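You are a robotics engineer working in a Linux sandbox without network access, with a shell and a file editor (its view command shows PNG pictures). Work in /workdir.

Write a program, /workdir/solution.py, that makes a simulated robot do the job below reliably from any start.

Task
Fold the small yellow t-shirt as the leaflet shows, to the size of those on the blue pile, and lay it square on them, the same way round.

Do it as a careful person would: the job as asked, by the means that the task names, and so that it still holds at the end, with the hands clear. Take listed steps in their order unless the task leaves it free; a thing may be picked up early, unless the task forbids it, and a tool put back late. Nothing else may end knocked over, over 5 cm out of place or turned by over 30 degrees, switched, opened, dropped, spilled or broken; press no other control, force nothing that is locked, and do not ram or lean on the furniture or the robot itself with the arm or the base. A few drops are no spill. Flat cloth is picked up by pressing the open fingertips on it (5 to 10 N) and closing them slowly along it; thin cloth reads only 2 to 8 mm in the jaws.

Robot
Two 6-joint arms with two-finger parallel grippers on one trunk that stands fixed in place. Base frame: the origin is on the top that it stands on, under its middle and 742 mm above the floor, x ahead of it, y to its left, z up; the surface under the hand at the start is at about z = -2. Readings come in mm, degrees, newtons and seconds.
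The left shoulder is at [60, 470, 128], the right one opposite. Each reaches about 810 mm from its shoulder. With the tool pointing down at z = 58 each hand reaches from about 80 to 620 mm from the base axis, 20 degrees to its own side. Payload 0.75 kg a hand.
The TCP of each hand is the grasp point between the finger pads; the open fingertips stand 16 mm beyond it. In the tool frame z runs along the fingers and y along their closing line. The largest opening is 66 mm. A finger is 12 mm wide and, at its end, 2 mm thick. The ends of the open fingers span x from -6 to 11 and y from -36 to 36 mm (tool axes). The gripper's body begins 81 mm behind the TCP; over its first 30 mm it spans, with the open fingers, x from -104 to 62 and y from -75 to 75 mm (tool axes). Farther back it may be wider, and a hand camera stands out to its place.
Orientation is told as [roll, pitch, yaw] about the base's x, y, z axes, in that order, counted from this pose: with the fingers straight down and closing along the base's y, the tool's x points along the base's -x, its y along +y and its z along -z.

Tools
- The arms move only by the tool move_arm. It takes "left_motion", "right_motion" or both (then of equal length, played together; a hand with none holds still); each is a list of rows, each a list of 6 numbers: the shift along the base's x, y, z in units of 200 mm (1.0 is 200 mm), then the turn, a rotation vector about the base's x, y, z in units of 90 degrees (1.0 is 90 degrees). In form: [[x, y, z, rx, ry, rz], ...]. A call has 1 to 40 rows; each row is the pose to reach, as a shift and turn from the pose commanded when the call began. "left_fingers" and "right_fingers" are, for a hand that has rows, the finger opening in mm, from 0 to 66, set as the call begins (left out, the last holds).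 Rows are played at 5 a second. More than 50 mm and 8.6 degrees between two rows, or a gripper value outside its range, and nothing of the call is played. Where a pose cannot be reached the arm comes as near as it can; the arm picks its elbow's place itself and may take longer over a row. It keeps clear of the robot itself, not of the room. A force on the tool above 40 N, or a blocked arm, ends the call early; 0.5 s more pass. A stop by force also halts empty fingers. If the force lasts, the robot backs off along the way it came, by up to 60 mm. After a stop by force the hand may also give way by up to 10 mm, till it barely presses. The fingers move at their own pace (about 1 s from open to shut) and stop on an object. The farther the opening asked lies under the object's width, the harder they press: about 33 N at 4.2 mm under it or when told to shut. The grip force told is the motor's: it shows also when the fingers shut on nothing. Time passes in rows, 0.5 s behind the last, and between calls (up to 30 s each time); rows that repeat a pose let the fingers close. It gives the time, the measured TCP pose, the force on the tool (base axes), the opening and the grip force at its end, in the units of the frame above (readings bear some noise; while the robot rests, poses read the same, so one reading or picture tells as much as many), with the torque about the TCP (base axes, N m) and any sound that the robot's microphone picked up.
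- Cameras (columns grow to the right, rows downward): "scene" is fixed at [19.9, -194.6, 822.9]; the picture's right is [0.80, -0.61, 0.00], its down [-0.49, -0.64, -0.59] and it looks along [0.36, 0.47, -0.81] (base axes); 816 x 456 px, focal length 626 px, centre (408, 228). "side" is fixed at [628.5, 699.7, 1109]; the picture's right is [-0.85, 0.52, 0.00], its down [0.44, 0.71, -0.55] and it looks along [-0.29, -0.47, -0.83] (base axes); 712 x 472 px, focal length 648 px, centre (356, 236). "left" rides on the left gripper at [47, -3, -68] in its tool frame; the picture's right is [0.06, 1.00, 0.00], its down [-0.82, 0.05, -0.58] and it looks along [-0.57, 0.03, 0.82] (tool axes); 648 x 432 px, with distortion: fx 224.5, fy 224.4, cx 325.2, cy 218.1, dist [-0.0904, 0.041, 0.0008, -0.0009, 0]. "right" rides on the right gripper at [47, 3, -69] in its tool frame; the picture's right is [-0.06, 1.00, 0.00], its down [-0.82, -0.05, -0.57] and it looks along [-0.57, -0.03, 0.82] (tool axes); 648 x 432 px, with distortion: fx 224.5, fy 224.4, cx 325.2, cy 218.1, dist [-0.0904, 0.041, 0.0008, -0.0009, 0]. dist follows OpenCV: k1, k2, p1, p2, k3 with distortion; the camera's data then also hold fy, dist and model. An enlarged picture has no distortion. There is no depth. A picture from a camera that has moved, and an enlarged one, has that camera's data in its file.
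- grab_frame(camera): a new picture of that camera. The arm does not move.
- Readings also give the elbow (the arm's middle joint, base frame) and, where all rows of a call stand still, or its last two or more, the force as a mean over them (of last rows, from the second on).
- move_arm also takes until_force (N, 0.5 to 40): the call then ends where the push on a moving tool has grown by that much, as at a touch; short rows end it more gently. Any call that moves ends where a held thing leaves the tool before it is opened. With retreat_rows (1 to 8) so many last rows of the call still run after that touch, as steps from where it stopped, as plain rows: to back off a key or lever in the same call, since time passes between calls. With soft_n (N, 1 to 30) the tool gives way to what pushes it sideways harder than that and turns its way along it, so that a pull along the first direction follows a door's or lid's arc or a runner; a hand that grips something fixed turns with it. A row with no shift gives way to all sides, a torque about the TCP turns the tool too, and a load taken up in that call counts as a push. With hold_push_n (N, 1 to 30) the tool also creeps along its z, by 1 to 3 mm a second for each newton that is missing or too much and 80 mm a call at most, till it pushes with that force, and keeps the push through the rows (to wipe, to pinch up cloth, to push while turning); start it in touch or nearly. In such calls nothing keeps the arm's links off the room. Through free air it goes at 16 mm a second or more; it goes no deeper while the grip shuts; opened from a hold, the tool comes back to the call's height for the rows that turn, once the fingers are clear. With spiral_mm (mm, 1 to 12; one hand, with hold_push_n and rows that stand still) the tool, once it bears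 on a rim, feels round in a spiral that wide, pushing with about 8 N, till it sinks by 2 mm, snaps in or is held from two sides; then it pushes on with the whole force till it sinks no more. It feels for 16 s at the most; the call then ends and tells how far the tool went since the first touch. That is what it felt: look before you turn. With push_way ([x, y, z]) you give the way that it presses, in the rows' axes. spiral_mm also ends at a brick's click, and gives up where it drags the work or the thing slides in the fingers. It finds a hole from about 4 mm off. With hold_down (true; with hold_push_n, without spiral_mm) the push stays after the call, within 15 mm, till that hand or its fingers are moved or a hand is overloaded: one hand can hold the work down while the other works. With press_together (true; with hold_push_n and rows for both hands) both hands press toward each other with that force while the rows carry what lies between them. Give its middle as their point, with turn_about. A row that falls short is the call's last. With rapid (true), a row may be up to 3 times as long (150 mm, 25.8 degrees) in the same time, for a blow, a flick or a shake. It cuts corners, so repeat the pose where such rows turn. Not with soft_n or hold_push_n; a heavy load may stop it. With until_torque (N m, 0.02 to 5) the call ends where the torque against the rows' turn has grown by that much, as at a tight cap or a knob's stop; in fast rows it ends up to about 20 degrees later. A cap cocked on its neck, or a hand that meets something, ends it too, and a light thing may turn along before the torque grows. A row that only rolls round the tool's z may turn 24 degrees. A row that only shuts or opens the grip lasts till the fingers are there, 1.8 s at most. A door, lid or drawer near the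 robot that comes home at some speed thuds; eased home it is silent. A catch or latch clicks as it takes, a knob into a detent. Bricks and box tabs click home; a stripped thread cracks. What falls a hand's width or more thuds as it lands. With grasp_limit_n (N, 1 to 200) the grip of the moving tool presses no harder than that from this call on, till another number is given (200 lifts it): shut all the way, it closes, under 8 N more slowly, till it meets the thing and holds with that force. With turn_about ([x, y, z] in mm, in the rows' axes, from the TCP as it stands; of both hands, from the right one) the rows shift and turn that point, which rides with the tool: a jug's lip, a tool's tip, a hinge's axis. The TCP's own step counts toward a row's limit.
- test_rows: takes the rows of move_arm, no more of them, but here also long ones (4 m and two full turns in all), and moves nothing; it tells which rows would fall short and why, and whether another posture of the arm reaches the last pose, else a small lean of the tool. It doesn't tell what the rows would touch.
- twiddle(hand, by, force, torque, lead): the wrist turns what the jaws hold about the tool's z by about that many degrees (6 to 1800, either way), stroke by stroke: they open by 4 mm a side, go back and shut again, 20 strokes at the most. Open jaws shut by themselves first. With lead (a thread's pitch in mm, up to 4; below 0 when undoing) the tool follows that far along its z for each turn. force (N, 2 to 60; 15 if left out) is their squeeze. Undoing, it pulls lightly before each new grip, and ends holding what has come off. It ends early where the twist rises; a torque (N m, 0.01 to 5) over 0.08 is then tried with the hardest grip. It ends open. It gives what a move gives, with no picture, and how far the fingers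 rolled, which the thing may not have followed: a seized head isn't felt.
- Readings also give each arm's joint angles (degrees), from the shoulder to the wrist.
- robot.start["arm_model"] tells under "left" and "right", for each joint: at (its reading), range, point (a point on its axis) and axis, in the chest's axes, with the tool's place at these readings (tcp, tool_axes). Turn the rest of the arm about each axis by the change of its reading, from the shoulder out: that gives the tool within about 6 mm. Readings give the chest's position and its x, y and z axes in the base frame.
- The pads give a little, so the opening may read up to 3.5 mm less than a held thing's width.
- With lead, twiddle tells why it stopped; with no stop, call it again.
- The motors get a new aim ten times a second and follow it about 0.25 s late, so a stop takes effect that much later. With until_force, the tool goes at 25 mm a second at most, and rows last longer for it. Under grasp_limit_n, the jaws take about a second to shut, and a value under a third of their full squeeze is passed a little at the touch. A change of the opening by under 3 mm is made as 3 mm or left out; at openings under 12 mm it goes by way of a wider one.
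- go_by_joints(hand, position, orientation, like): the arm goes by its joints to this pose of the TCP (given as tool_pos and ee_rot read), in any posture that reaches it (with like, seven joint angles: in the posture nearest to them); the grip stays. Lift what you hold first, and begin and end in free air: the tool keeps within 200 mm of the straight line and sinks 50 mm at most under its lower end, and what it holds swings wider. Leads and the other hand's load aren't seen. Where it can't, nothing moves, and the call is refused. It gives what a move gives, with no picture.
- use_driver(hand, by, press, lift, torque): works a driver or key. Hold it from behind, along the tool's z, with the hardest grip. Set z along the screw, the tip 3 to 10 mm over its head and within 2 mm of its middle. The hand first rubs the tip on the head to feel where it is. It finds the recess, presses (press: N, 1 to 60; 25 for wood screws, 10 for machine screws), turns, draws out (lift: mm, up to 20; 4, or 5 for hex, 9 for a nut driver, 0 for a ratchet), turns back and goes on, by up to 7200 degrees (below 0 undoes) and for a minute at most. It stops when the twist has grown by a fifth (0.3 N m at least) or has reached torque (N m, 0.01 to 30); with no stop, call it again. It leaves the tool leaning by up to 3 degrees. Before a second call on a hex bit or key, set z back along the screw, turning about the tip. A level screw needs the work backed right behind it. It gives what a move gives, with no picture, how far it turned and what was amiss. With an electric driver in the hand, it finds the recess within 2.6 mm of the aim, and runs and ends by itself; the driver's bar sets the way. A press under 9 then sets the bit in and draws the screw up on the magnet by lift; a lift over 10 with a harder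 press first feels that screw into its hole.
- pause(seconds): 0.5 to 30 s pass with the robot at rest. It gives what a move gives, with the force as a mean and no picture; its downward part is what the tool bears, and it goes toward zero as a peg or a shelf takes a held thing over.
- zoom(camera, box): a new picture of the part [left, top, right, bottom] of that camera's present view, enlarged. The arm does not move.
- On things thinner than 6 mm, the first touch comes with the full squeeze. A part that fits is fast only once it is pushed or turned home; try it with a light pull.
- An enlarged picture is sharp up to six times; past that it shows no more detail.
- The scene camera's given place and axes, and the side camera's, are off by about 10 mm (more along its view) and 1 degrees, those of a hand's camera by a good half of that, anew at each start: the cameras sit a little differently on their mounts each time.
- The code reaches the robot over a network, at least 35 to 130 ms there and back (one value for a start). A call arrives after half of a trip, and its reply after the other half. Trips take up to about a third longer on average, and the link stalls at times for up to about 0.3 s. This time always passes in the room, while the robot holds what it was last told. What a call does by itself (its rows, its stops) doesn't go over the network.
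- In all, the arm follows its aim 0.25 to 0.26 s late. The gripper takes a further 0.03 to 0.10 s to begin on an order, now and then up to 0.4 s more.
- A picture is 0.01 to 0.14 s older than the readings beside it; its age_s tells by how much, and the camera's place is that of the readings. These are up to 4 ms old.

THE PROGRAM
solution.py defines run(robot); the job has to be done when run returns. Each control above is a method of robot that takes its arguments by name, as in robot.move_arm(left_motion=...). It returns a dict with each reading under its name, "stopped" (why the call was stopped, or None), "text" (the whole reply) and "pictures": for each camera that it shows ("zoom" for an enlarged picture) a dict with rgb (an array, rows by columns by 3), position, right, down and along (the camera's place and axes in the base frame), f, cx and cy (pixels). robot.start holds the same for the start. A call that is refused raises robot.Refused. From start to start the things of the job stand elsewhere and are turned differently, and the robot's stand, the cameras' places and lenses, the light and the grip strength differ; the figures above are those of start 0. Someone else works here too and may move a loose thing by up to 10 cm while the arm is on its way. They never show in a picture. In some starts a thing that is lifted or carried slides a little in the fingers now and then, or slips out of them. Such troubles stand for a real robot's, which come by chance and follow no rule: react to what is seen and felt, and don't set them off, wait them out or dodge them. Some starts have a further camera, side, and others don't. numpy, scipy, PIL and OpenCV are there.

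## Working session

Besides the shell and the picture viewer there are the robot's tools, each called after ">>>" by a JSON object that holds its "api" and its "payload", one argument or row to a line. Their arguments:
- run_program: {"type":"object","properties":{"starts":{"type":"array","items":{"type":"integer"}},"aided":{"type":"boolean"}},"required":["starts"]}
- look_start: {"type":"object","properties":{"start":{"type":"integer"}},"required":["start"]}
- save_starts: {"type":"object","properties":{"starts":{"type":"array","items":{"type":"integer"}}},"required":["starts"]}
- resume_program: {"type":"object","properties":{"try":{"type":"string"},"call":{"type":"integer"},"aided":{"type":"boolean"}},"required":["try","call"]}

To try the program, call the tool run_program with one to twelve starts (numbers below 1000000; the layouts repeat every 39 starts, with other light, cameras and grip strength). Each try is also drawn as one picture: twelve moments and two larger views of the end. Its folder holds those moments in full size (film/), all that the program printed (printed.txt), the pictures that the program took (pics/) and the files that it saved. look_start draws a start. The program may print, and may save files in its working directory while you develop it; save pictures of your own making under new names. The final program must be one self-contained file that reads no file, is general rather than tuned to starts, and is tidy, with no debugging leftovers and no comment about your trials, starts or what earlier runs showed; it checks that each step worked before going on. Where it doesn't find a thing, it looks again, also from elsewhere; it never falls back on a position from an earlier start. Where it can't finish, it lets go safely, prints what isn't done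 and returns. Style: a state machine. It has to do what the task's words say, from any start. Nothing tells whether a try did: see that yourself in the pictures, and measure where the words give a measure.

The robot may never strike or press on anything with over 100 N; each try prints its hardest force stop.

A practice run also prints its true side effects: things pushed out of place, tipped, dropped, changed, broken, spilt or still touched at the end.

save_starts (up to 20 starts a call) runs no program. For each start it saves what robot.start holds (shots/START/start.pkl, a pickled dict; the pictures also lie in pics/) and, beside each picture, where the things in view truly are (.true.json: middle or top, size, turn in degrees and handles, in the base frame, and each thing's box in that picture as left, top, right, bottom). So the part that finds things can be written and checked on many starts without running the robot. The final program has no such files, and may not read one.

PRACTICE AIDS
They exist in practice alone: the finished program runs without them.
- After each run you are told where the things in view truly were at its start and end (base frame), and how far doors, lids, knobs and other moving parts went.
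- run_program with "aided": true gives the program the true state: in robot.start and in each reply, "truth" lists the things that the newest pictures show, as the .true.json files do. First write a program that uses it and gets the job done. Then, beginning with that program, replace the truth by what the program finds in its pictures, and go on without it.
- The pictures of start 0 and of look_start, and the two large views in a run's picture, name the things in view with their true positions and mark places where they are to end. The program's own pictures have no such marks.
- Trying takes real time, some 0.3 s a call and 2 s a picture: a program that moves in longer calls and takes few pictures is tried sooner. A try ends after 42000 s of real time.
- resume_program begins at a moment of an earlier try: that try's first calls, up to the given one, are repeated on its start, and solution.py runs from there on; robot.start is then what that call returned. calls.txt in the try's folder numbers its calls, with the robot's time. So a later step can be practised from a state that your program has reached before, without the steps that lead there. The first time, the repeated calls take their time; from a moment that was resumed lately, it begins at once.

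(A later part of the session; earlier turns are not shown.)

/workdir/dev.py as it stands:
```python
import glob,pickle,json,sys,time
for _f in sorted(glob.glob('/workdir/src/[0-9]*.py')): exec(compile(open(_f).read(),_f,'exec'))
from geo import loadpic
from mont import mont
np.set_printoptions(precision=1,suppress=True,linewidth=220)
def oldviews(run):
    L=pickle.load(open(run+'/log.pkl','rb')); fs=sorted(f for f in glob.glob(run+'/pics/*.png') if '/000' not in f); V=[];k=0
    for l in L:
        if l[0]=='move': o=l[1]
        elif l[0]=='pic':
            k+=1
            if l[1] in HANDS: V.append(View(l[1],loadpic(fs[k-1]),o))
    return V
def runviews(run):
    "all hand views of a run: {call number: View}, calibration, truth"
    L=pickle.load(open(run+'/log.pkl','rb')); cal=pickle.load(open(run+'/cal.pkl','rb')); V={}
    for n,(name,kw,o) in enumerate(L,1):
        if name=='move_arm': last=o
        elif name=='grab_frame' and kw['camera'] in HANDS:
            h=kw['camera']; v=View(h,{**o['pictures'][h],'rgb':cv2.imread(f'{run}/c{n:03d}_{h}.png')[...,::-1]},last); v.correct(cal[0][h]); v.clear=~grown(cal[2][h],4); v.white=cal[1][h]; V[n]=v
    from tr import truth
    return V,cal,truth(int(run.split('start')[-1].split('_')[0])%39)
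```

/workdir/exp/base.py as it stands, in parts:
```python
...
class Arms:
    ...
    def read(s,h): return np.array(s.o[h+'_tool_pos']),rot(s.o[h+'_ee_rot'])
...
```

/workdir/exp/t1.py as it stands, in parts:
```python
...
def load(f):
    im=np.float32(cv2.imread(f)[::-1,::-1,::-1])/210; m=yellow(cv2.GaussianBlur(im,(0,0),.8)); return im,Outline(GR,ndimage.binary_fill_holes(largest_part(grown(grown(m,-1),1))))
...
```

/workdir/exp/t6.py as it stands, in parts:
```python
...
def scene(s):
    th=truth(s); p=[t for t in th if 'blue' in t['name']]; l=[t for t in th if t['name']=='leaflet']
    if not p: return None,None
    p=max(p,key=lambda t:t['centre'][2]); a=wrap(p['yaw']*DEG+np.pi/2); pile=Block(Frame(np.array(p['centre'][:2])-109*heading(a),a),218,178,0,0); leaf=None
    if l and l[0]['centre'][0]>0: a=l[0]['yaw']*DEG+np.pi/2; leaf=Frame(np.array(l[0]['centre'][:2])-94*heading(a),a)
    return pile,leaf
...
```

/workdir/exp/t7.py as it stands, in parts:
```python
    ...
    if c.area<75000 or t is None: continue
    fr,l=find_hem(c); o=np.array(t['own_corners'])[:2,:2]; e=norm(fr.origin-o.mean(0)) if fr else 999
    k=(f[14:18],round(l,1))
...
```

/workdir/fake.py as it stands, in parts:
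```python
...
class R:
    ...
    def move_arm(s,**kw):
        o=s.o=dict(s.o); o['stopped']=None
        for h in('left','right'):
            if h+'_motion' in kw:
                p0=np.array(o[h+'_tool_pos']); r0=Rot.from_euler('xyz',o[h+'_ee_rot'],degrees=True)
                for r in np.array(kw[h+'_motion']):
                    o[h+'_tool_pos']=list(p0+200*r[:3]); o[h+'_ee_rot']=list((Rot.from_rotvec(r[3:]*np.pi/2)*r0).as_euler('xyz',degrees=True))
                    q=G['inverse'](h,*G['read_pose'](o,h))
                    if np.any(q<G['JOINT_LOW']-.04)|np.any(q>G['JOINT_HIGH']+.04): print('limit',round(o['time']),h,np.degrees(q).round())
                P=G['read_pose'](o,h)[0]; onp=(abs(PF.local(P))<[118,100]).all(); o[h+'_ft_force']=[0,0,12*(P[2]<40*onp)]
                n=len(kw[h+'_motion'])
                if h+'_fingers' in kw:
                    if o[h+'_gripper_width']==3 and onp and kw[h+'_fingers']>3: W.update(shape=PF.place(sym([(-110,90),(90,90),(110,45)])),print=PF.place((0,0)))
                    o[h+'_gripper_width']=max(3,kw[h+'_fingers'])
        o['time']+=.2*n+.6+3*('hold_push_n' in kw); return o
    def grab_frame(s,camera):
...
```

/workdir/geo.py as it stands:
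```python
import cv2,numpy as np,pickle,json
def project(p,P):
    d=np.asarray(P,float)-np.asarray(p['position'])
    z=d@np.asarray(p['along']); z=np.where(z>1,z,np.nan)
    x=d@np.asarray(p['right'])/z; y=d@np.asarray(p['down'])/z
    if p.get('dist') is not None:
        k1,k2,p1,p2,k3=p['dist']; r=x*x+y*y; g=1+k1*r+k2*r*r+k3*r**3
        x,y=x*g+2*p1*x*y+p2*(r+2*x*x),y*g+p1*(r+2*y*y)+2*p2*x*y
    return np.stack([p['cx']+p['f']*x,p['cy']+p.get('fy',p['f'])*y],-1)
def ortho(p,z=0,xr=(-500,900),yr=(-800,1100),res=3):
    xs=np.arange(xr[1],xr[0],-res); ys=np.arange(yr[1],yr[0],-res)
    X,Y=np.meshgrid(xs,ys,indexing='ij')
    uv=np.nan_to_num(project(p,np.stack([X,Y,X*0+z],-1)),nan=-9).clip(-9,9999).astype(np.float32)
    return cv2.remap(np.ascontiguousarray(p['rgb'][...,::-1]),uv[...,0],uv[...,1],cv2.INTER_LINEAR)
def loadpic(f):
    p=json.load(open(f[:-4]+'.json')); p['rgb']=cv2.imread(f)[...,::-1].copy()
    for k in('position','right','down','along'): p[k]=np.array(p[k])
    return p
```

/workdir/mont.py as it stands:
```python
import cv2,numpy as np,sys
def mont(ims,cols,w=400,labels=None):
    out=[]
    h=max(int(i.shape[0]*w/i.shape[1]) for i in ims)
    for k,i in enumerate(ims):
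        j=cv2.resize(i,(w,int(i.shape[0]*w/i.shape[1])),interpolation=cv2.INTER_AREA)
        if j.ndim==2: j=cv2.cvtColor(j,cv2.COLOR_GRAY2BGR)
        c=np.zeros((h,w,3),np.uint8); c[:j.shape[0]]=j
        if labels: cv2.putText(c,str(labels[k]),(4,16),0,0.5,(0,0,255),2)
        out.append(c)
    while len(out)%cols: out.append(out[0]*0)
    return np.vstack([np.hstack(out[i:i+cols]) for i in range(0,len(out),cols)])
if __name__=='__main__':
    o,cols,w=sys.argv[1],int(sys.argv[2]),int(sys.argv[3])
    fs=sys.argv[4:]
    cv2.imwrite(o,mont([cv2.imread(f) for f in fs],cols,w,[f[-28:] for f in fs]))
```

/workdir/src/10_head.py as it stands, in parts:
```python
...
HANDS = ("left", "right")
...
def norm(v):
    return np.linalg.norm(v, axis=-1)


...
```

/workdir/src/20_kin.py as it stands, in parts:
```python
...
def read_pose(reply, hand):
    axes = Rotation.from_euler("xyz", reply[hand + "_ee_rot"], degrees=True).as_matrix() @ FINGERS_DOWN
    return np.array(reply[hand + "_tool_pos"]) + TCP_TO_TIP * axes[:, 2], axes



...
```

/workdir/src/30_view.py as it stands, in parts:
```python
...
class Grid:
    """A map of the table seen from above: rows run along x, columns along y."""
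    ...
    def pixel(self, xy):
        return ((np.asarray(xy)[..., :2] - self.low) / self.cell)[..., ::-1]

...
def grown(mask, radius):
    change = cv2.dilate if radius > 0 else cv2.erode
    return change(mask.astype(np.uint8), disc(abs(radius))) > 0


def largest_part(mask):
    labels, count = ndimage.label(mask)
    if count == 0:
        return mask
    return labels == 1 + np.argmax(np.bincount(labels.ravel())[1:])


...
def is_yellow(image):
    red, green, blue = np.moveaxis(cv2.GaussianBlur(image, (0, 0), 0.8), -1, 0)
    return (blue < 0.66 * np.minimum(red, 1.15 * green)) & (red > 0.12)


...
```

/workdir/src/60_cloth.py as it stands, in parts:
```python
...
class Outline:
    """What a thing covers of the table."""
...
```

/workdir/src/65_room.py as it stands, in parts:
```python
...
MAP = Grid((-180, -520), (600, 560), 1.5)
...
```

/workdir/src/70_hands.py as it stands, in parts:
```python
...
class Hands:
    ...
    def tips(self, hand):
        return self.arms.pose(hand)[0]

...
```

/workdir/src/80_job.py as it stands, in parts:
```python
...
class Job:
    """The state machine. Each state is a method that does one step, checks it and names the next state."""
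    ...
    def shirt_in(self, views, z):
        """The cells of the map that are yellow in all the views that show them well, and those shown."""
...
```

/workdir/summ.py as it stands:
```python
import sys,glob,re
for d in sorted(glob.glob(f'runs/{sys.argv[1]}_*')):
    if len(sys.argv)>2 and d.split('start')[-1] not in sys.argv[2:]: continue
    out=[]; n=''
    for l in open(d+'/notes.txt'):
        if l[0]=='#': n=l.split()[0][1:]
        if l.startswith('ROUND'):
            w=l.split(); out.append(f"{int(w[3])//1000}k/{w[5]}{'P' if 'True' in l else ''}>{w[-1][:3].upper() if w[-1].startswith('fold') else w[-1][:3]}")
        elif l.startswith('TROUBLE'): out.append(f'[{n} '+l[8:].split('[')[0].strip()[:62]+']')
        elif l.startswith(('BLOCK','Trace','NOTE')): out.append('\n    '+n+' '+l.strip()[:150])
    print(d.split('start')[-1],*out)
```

View /workdir/v/a.png

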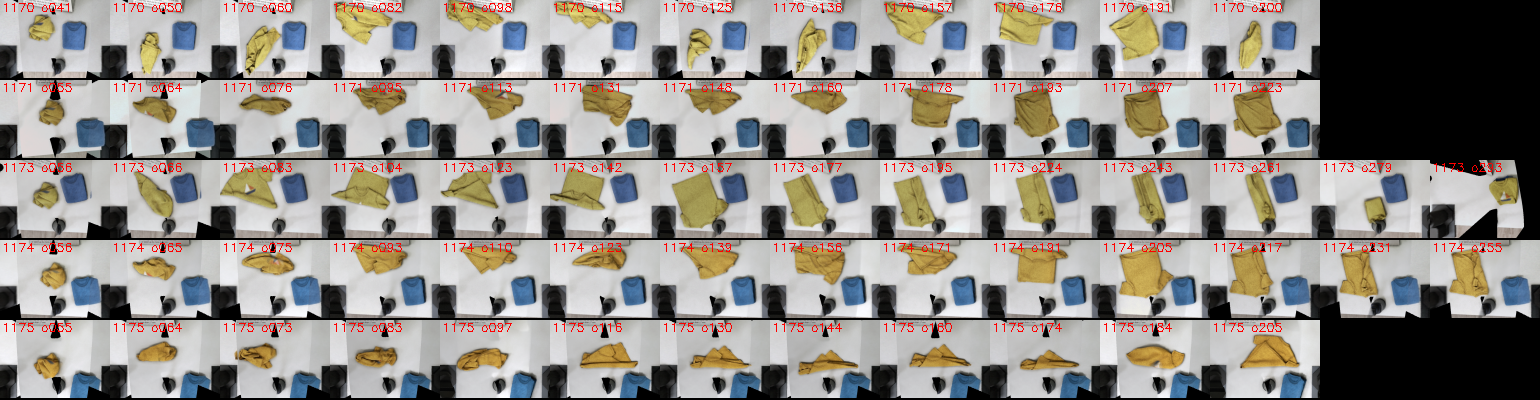

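View /workdir/v/b.png

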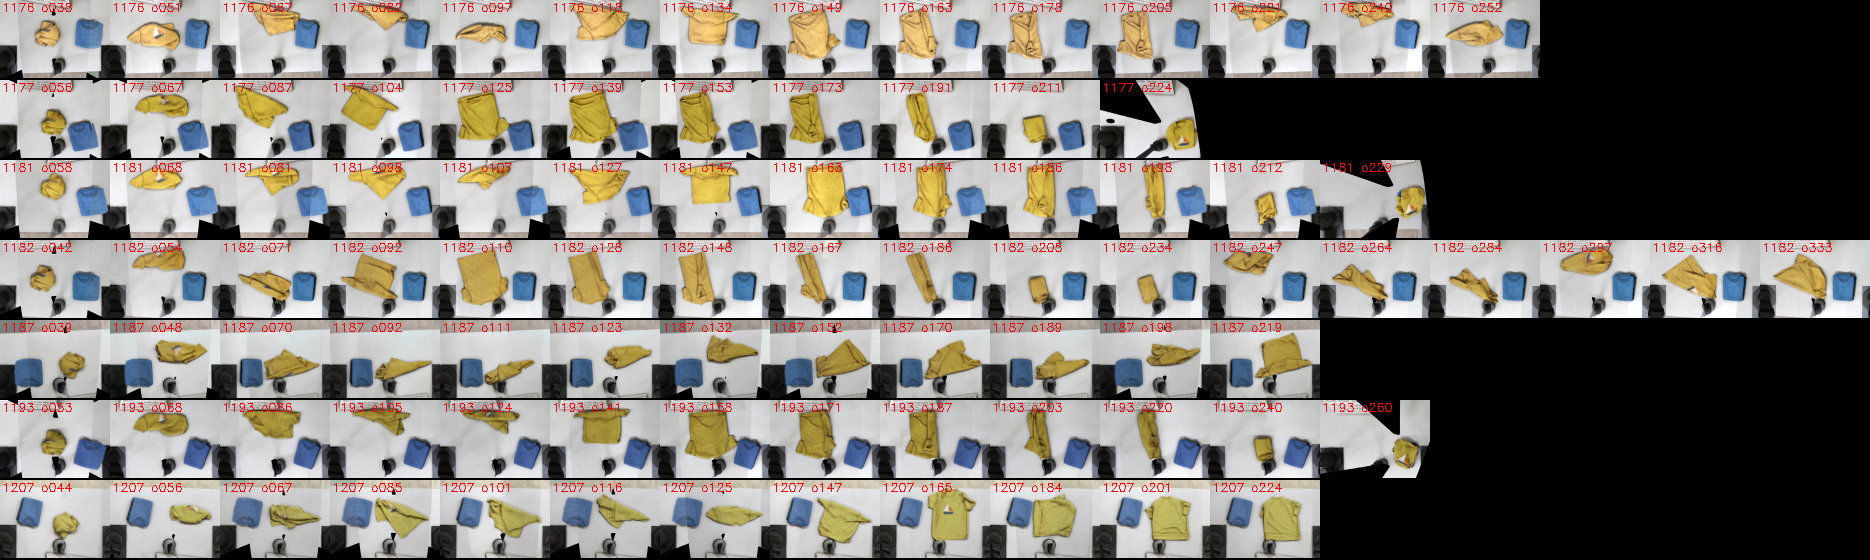

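```bash
cd /workdir && cat > crop.py <<'EOF'
# crop.py run cols size start/oNNN ... : views cropped about the shirt, 500 mm wide unless W=
import sys,cv2,numpy as np,glob,pickle,os
exec(open('dev.py').read())
run,cols,px=sys.argv[1],int(sys.argv[2]),int(sys.argv[3]); ims=[]; Wd=float(os.environ.get('W',540))
for f in sys.argv[4:]:
  s,ns=f.split('/'); fs=sorted(glob.glob(f'runs/{run}_*{s}*/o*.pkl'))
  if '-' in ns: a,b=map(int,ns.split('-')); fs=[g for g in fs if a<=int(g[-7:-4])<=b]
  elif ns=='last': fs=fs[-1:]
  else: fs=[g for g in fs if int(g[-7:-4]) in map(int,ns.split(','))]
  for g in fs:
    t,im=pickle.load(open(g,'rb')); im=np.float32(im); m=largest_part(grown(is_yellow(im),-2)); P=MAP.xy[m]; c=(P.min(0)+P.max(0))/2
    G=Grid(c-Wd/2,c+Wd/2-1e-3,Wd/px); a=cv2.remap(im,np.float32(MAP.pixel(G.xy)),None,cv2.INTER_LINEAR); a=np.uint8(np.clip(a[...,::-1]*210,0,255)).copy()
    if t and os.environ.get('T'):
        for k,p in enumerate(t['own_corners']): cv2.circle(a,tuple(np.int_(G.pixel(p)).tolist()),3,[(255,0,0),(255,0,0),(0,0,255),(0,0,255)][k],-1)
    a=np.ascontiguousarray(a[::-1,::-1][:px,:px]); cv2.putText(a,s+' '+g[-7:-4],(2,12),0,.4,(0,0,255),1); ims.append(a)
while len(ims)%cols: ims.append(ims[0]*0)
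cv2.imwrite(os.environ.get('O','v/a.png'),np.vstack([np.hstack(ims[i:i+cols]) for i in range(0,len(ims),cols)]))
EOF
python3 crop.py 014 6 290 1173/177-293 1182/110-205 1177/125-224 1181/163-229
```

```text
(no output)
```

View /workdir/v/a.png

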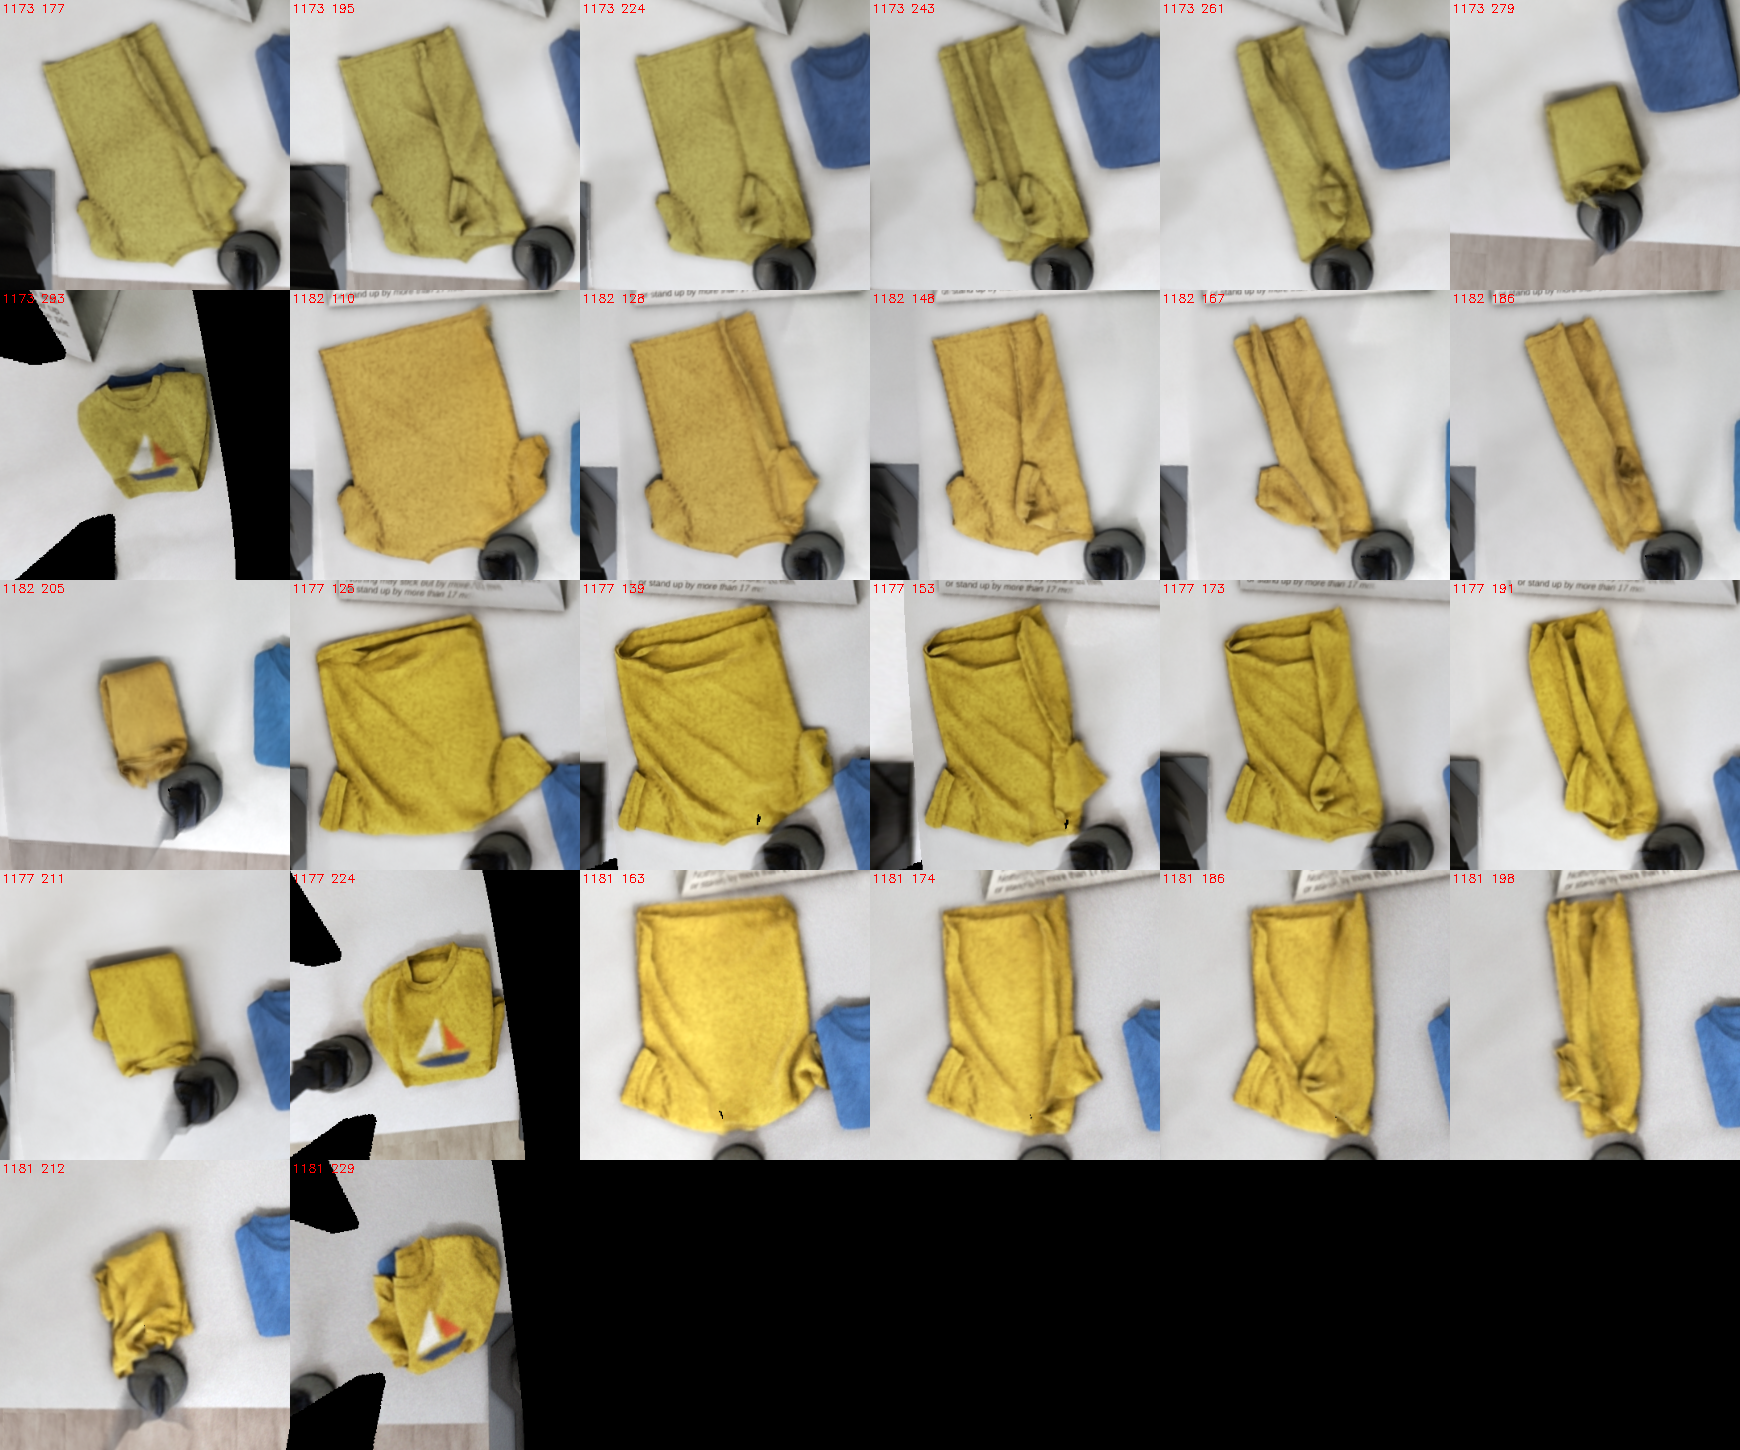

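```bash
cd /workdir && ls runs/014_start1173/ | grep -i scene; ls runs/014_start1173/film; python3 - <<'EOF'
import cv2,glob,numpy as np
rows=[]
for s in (1173,1177):
    fs=sorted(glob.glob(f'runs/014_start{s}/c*scene.png'))+sorted(glob.glob(f'runs/014_start{s}/film/*'))[-1:]
    rows.append(np.hstack([cv2.resize(cv2.imread(f),(600,335)) for f in fs]))
cv2.imwrite('v/a.png',np.vstack(rows))
EOF
for s in 1173 1177 1181 1182; do grep ^places runs/014_start$s/notes.txt | tail -1 | sed 's/np.float64//g;s/array//g' | cut -c1-330; done; T=1 W=640 O=v/b.png python3 crop.py 014 9 200 1170/50-176 1171/64-178 1174/65-191 1175/64-205 
```

```text
c286_scene.png
c289_scene.png
00_0s.png
01_27s.png
02_48s.png
03_78s.png
04_101s.png
05_130s.png
06_157s.png
07_198s.png
08_233s.png
09_290s.png
10_345s.png
11_401s.png
places {'rope': (([264., 152.]), 128, (0.8)), 'spread': (([216., 260.]), 345, (0.2)), 'turning': (([240., 284.]), 270, (5.4)), 'flat': (([384., 260.]), 200, (3.0))} level {'left': (-1.7306765106936268), 'right': (-2.3134291652825425)} pile [ 311.1 -130.8] 14 [215.9 175.6   6.4   5.6  35.4] leaflet (([495.1, 153. ]), -21)
places {'rope': (([324.,  -4.]), 0, (0.0)), 'spread': (([396., 152.]), 158, (0.1)), 'turning': (([264., 248.]), 270, (1.8)), 'flat': (([420., 200.]), 195, (2.0))} level {'left': (-8.907088856044737), 'right': (-7.43867529564875)} pile [  84.4 -188.7] 12 [215.9 177.2   5.6   5.5  24.8] leaflet (([479.5,  96.6]), -4)
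places {'rope': (([396.,  32.]), 188, (0.0)), 'spread': (([444.,  80.]), 180, (0.0)), 'turning': (([ 228., -124.]), 90, (0.9)), 'flat': (([480.,  44.]), 185, (0.0))} level {'left': (-11.62602153691762), 'right': (-8.961052104166214)} pile [ 204.2 -256. ] 11 [217.4 177.9   5.6   5.3  25.5] leaflet (([534.9, -31.8]), 10)
places {'rope': (([372.,  44.]), 188, (0.0)), 'spread': (([156., 164.]), 338, (0.2)), 'turning': (([252., 212.]), 270, (1.2)), 'flat': (([432., 200.]), 195, (1.5))} level {'left': (-3.8149106046368217), 'right': (-4.808264250408087)} pile [ 162.1 -211.9] -3 [218.1 178.    4.4   4.9  31.8] leaflet (([492.9, 131.6]), 5)
```

View /workdir/v/a.png

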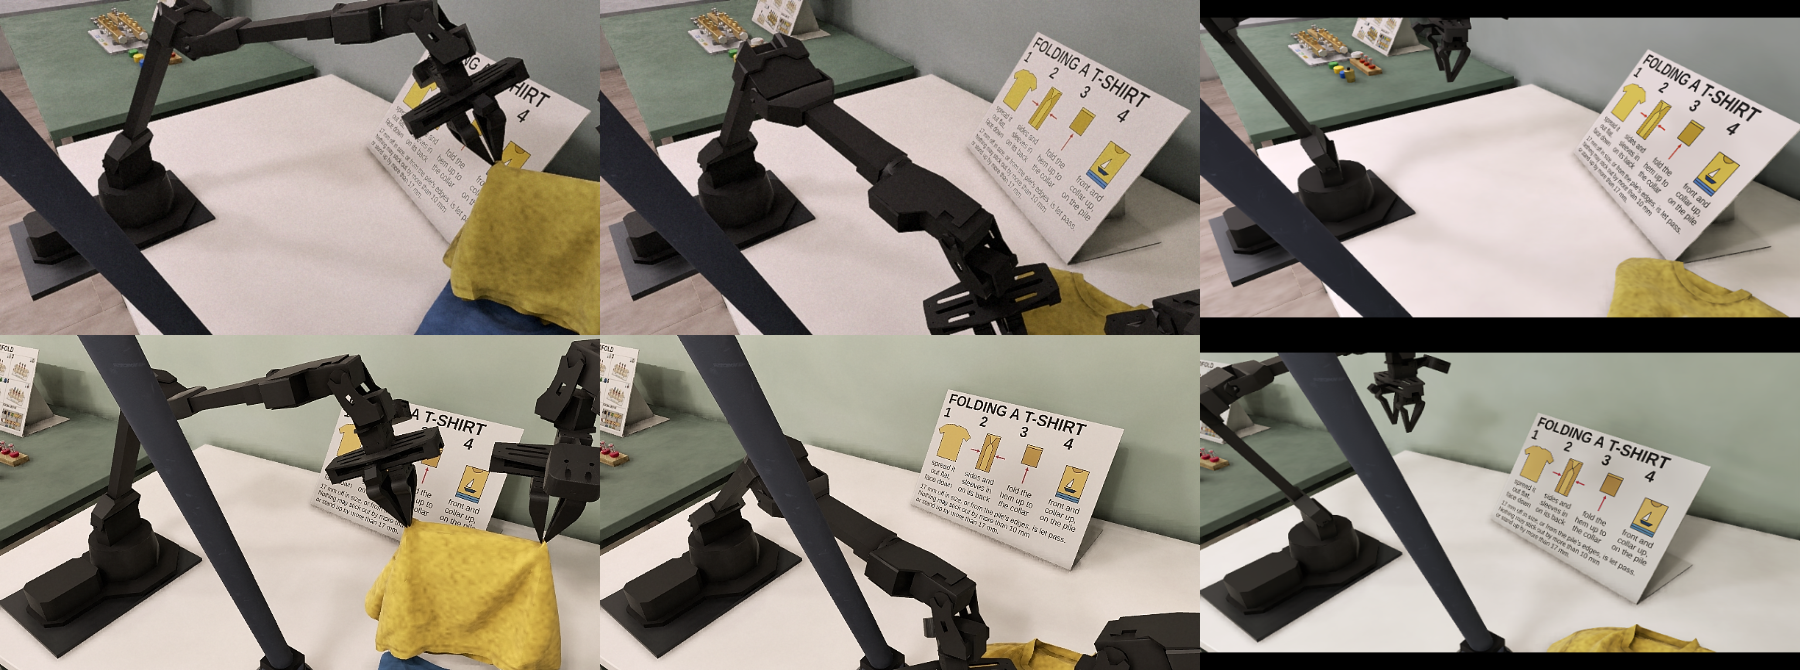

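View /workdir/v/b.png

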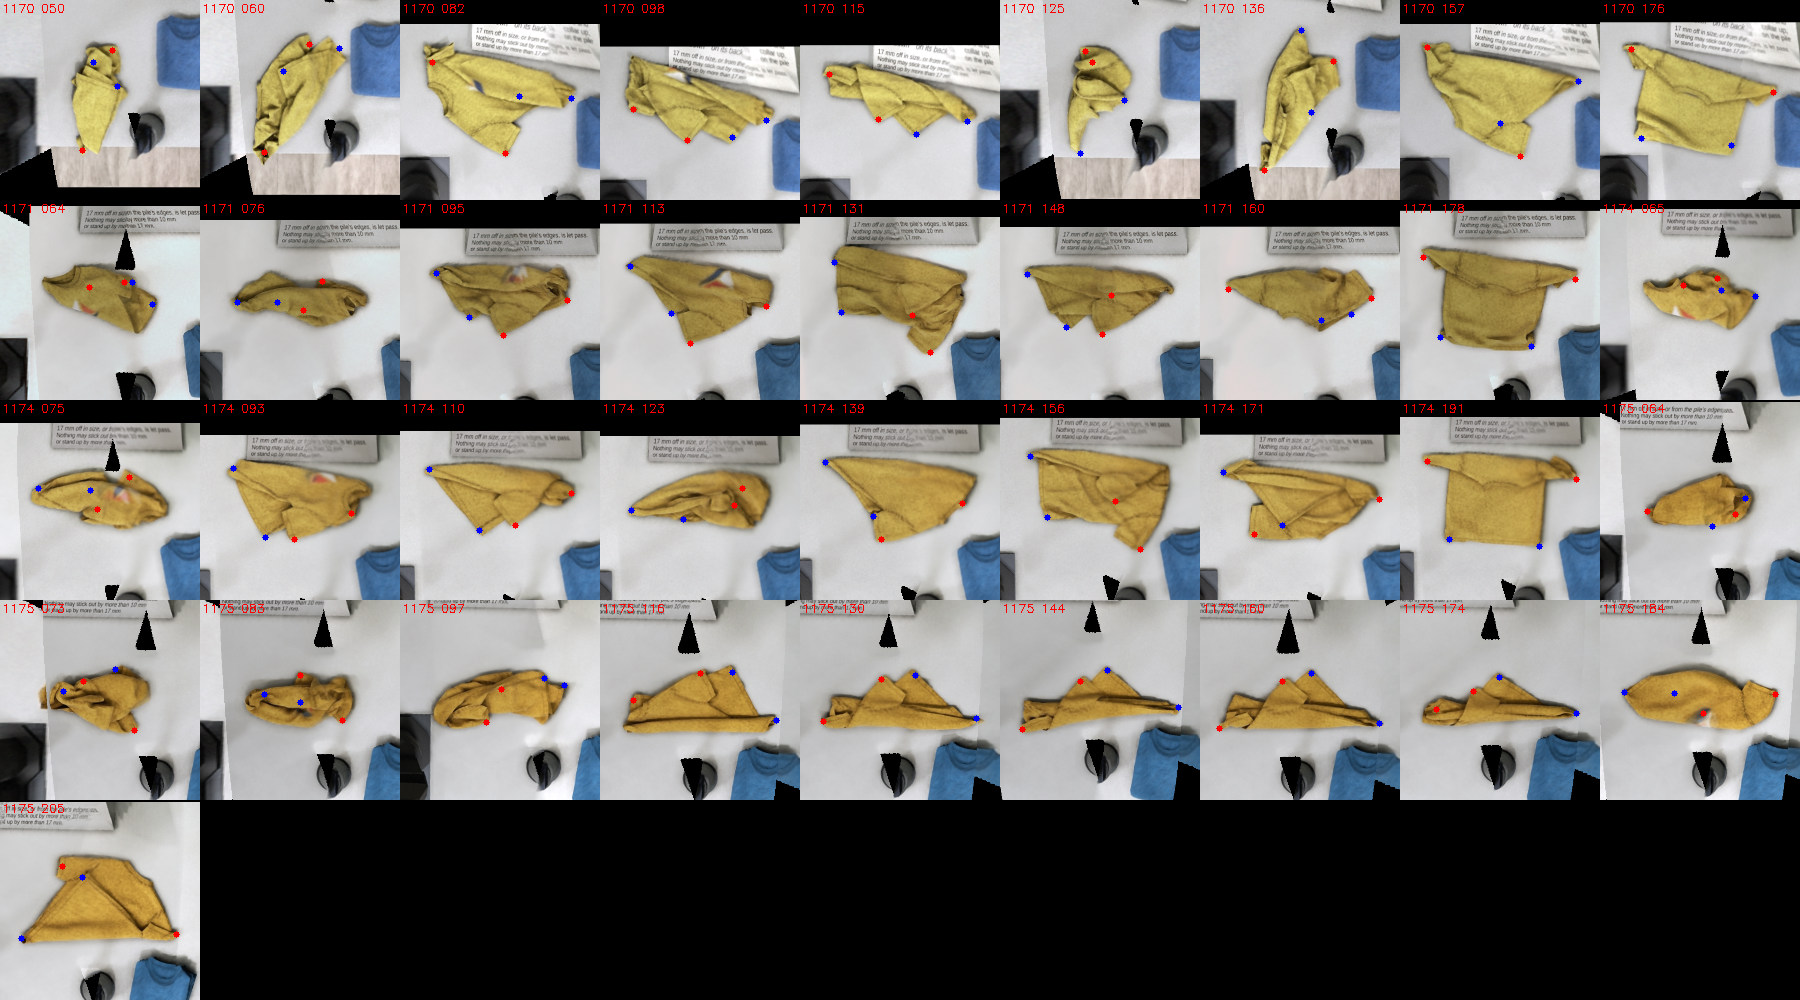

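```bash
cd /workdir && sh(){ awk -v a=$2 -v b=$3 '/^#/{n=substr($1,2)+0} n>=a&&n<=b' runs/014_start$1/notes.txt | sed 's/  */ /g;s/ rows//;s/[0-9.]*s\/[0-9]* //' | cut -c1-130; echo; }; sh 1182 208 222; sh 1176 182 196;  sh 1173 283 287; sh 1177 214 218; sh 1193 243 254
cat > /tmp/a.py <<'EOF'
exec(open('dev.py').read())
ims=[]
for d in sorted(glob.glob('runs/014_*')):
    f=sorted(glob.glob(d+'/o*.pkl'))[0]; n=int(f[-7:-4]); t,im=pickle.load(open(f,'rb')); L=pickle.load(open(d+'/log.pkl','rb')); V,cal,th=runviews(d)
    kw,o=[(kw,o) for _,kw,o in L[n:] if 'hold_push_n' in kw][0]; h=[h for h in HANDS if h+'_motion' in kw][0]; p=read_pose(o,h)[0]
    class J: leaflet=None
    m=Job.shirt_in(J,[V[n-1],V[n]],0)[0]; O=Outline(MAP,m); c=O.points.mean(0); G=Grid(c-160,c+159.99,1.28)
    a=np.uint8(np.clip(cv2.remap(np.float32(im),np.float32(MAP.pixel(G.xy)),None,1)[...,::-1]*210,0,255)).copy(); px=lambda p:tuple(np.int_(G.pixel(p)).tolist())
    cv2.polylines(a,[np.int32(G.pixel(O.rim))],True,(0,0,0)); cv2.circle(a,px(p),4,(0,255,0),-1); cv2.circle(a,px(t['own_corners'][3]),3,(0,0,255),-1)
    for q,s in O.tips(): cv2.putText(a,f'{s*100:.0f}/{norm(q-c):.0f}',px(q-[0,30]),0,.35,(255,0,0))
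    ims.append(a)
cv2.imwrite('v/a.png',np.vstack([np.hstack(ims[:6]),np.hstack(ims[6:])]))
EOF
python3 /tmp/a.py
```

```text
#208 1 l:[196 181 13] F[0.9 0.1 2.2] w40.0/0 
#209 1 l:[197 180 11] F[-0.3 -1.1 4.7] w39.8/0 
#210 1 l:[197 179 11] F[-0.1 0. 9.5] w39.8/0 
#211 1 l:[197 180 8] F[ 1.4 1.5 11.1] w0.0/26 r:[231 46 6] F[-1.9 -5.3 10.7] w0.0/24 
#212 2 l:[191 187 37] F[-0.5 1.2 -2.2] w0.0/26 r:[230 38 18] F[ 0.1 -0.6 -1.4] w0.0/23 
#213 4 l:[191 173 52] F[-0.5 -0.5 1.1] w40.0/0 r:[227 44 41] F[0.2 2.7 0.1] w40.0/0 
#214 4 l:[195 167 16] F[-0.5 2.6 11. ] w39.7/0 r:[226 55 13] F[-1.2 1.6 11.4] w39.7/0 
#215 1 l:[195 167 14] F[ 2.6 -1.8 7.8] w2.2/33 r:[224 54 7] F[-1.7 0.8 7.9] w0.0/26 
#216 2 r:[223 46 19] F[ 0.1 -0.6 -2.3] w0.0/26 
#217 4 r:[217 53 42] F[0.8 1.9 0.7] w40.0/0 
#218 4 r:[216 64 14] F[-1.8 -2.9 9.3] w39.7/0 
#219 1 r:[216 65 10] F[0.5 2.5 4.9] w0.0/26 
#220 2 r:[214 55 24] F[-0.1 -0.6 -2.1] w0.0/26 
#221 1 l:[191 172 16] F[ 0.4 -0.2 -0.3] w2.2/33 r:[214 56 39] F[-0.5 -1.7 -2.1] w0.0/26 
#222 1 l:[190 174 17] F[ 0. 0.9 -0.6] w30.1/0 r:[213 56 40] F[-0.4 -0.7 -2.5] w30.0/0 

#182 1 l:[438 107 2] F[ 1.5 -0.9 10.6] w0.0/26 r:[160 23 -1] F[ 0.8 -4.1 4. ] w0.0/26 
#183 2 l:[433 112 22] F[-0.2 0.4 -2.5] w0.0/26 r:[158 20 23] F[ 0.5 0.6 -0.8] w0.0/25 
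#184 4 l:[426 119 40] F[ 1.4 -1.7 1.3] w24.0/0 r:[157 33 46] F[-0.4 1.2 0.5] w24.0/0 
#185 4 l:[432 115 6] F[-0.1 -0.6 4. ] w24.0/0 r:[156 36 6] F[-0.1 1.4 1.1] w24.0/0 
#186 1 l:[433 114 5] F[-0.3 -0.9 6.2] w24.1/1 r:[156 36 1] F[0.1 0.9 0.2] w24.0/0 
#187 1 r:[156 36 -1] F[-0.8 -1. 10.8] w24.3/1 
#188 1 l:[434 115 4] F[-0.2 1.3 6.4] w5.1/9 r:[157 34 -1] F[-0.5 -4.8 6.4] w0.0/24 
#189 2 r:[155 30 18] F[-0.3 0.6 -1.5] w0.0/24 
#190 4 r:[156 45 43] F[0.1 1.6 1.5] w24.0/0 
#191 4 r:[153 50 3] F[-0.1 1.9 1. ] w24.0/0 
#192 1 r:[153 50 0] F[-0.2 0.7 5.8] w23.8/0 
#193 1 r:[153 49 -1] F[ 0.4 -3. 10.4] w0.0/26 
#194 2 r:[152 44 17] F[ 0.4 0. -2.6] w0.0/26 
#195 1 l:[430 118 4] F[-0.7 0.1 2.9] w5.0/8 r:[152 44 33] F[ 0.4 0. -1.7] w0.0/26 
#196 1 l:[430 118 4] F[-0.1 -1.3 2.6] w29.8/0 r:[151 45 34] F[-0.1 0.7 -1.7] w30.0/0 

#283 1 l:[191 113 2] F[ 1. -0.2 5.5] w40.0/0 r:[230 -16 -2] F[-0.3 0.1 9.6] w39.9/0 
#284 1 l:[191 113 0] F[0.3 0.4 8.1] w3.1/32 r:[230 -16 -3] F[-0.1 2.2 5.3] w2.2/32 
#285 18 l:[379 -49 239] F[ 2.3 -5.7 1. ] w2.9/32 r:[ 418 -183 249] F[-1.2 2.1 0.2] w2.1/32 
#286 pic scene
#287 15 l:[199 -90 43] F[ 3. -8.1 4.2] w3.0/32 r:[ 234 -232 52] F[ 1.5 7.8 -0.5] w2.1/32 

#214 1 l:[209 205 6] F[-0.4 0.4 6.3] w39.8/0 r:[236 70 0] F[ 1.9 4.6 10.7] w39.8/0 
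#215 1 l:[209 204 3] F[ 1.5 -0.4 8.6] w2.0/33 r:[235 70 0] F[0.5 5.4 5.6] w1.9/34 
#216 19 l:[175 -81 264] F[-0.7 4.5 -3.5] w1.9/34 r:[ 210 -236 276] F[0.9 3.9 1.7] w1.9/33 
#217 pic scene
#218 19 l:[ -22 -129 50] F[1.2 2.8 1. ] w1.9/33 r:[ 0 -284 58] F[-0.1 4.9 0.5] w1.9/33 

#243 1 l:[210 112 9] F[0.7 1.2 7.7] w40.3/0 r:[224 -13 2] F[0.5 0.8 1.3] w40.0/0 
#244 1 r:[224 -13 -2] F[0.1 1.3 2.1] w40.0/0 
#245 1 r:[225 -11 -3] F[-0.2 -0.5 7.6] w40.0/0 
#246 1 l:[210 113 2] F[0.4 2.7 7.4] w0.3/0 r:[225 -14 -3] F[1.2 2.4 6.2] w3.8/33 
#247 2 l:[206 115 32] F[-0.1 0.1 0. ] w0.3/0 
#248 4 l:[207 100 53] F[0.5 0.2 1.4] w40.3/0 
#249 4 l:[208 101 11] F[-0.2 -0.3 4.6] w40.3/0 
#250 1 l:[208 100 10] F[-0.4 1.8 9.1] w40.3/0 
#251 1 l:[209 102 9] F[ 1.9 -4.4 9.6] w4.2/5 
#252 22 l:[ 217 -202 250] F[-3. 5.3 -0.4] w2.2/33 r:[ 167 -321 257] F[2. 3.1 0.7] w3.5/33 
#253 pic scene
#254 18 l:[ 52 -158 57] F[ 3.4 -4. 5.6] w1.9/33 r:[ 0 -269 70] F[0.5 1.2 0.9] w3.5/33 
```

View /workdir/v/a.png

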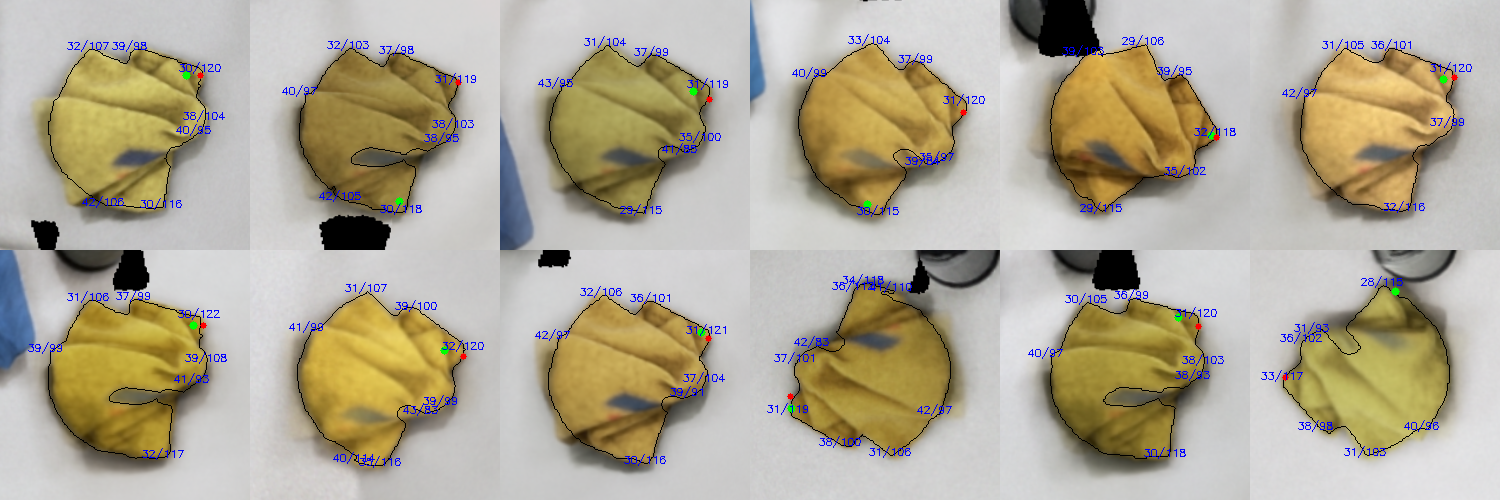

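```bash
cd /workdir && ls runs | grep -E "^01[123]"; for r in 011 012; do d=$(ls -d runs/${r}_*); s=${d##*start}; s=${s:0:4}; T=1 O=v/x$r.png python3 crop.py $r 3 290 $s/0-999; done; python3 -c "
import cv2,numpy as np
cv2.imwrite('v/a.png',np.hstack([cv2.imread('v/x011.png'),cv2.imread('v/x012.png')]))"
A=""; for d in runs/010_*; do A="$A ${d##*start}/$(ls $d/o*.pkl | sed -n 2p | sed 's/.*o\([0-9]*\).pkl/\1/')"; done; T=1 W=600 O=v/x1.png python3 crop.py 010 12 150 $A
A=""; for d in runs/014_*; do A="$A ${d##*start}/$(ls $d/o*.pkl | sed -n 2p | sed 's/.*o\([0-9]*\).pkl/\1/')"; done; T=1 W=600 O=v/x2.png python3 crop.py 014 12 150 $A
python3 -c "
import cv2,numpy as np
a=cv2.imread('v/a.png'); cv2.imwrite('v/a.png',np.vstack([np.pad(a,((0,0),(0,1800-a.shape[1]),(0,0))),cv2.imread('v/x1.png'),cv2.imread('v/x2.png')]))"; python3 summ.py 010 | cut -c1-150; ls runs/010_start1050 | grep -v "^[co][0-9]"
```

```text
011_start1050
012_start1020
013_start1031
1015 30k/0.0P>str 57k/0.0>spr 96k/0.07>spr [68 spread the pinch caught nothing] 95k/0.12>spr [81 spread the pinch caught nothing] 95k/0.21>spr [92 spr
1019 30k/0.0P>str 62k/0.0P>spr 78k/0.53>spr 64k/0.58>str 61k/0.0>spr 92k/0.02>spr 106k/0.69>spr 76k/0.27>spr 105k/0.66>spr 79k/0.23>spr 106k/0.69>spr 
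1020 31k/0.0P>str 59k/0.0P>spr 89k/0.06>spr 103k/0.7P>spr 78k/0.32>spr 109k/0.73>lay 135k/0.85P>lay 129k/0.95>FOL 
    154 Traceback (most recent call last):
1024 31k/0.0>str [64 assess right hand out of reach, approached as far as the arm c] 65k/0.0P>spr 103k/0.81>lay 129k/0.83>FOL 
    163 Traceback (most recent call last):
1025 31k/0.0>str 40k/0.01>str 53k/0.0>spr [71 spread the pinch caught nothing] 52k/0.0>spr [82 spread stopped in row 1 (left hand): the force on the t
1031 30k/0.0P>str 51k/0.0>spr 110k/0.94>lay 138k/0.88>FOL 
    88 Traceback (most recent call last):
1033 30k/0.0P>str 59k/0.0>spr [55 spread stopped in row 1 (left hand): the force on the tool pas] 59k/0.0>spr 79k/0.18>spr [84 spread the pinch caught
1035 30k/0.0P>str 51k/0.0>spr 97k/0.27P>spr 110k/0.79>lay [100 lay_by_hem the pinch caught nothing] 110k/0.76>lay [113 lay_by_hem the pinch caught not
1036 31k/0.0>str [60 string_out left hand out of reach, approached as far as the ar] 44k/0.18>str 60k/0.0P>spr 71k/0.18>str [102 string_out left hand 
    177 Traceback (most recent call last):
1037 30k/0.0>str 60k/0.0>spr 94k/0.41>spr 109k/0.78>lay 141k/0.87P>lay 129k/0.85>FOL 
    151 Traceback (most recent call last): [153 fold_sides left hand out of reach, approached as far as the ar] [156 assess right hand out of reach, a
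1050 31k/0.0P>str 55k/0.0P>spr 76k/0.73>spr 90k/0.06>spr 106k/0.79>lay 133k/0.95P>lay 130k/0.94>FOL 
    175 Traceback (most recent call last): [198 finish left hand out of reach, approached as far as the arm ca] 62k/0.33>str 53k/0.1>spr 87k/0.5>spr 5
1051 30k/0.0>str 52k/0.0P>spr 76k/0.48>spr [74 spread the pinch caught nothing] 77k/0.4>spr [87 spread the pinch caught nothing] 78k/0.07>spr [100 spr
cal.pkl
calls.txt
film
film.png
log.pkl
notes.txt
pics
printed.txt
solution.py
```

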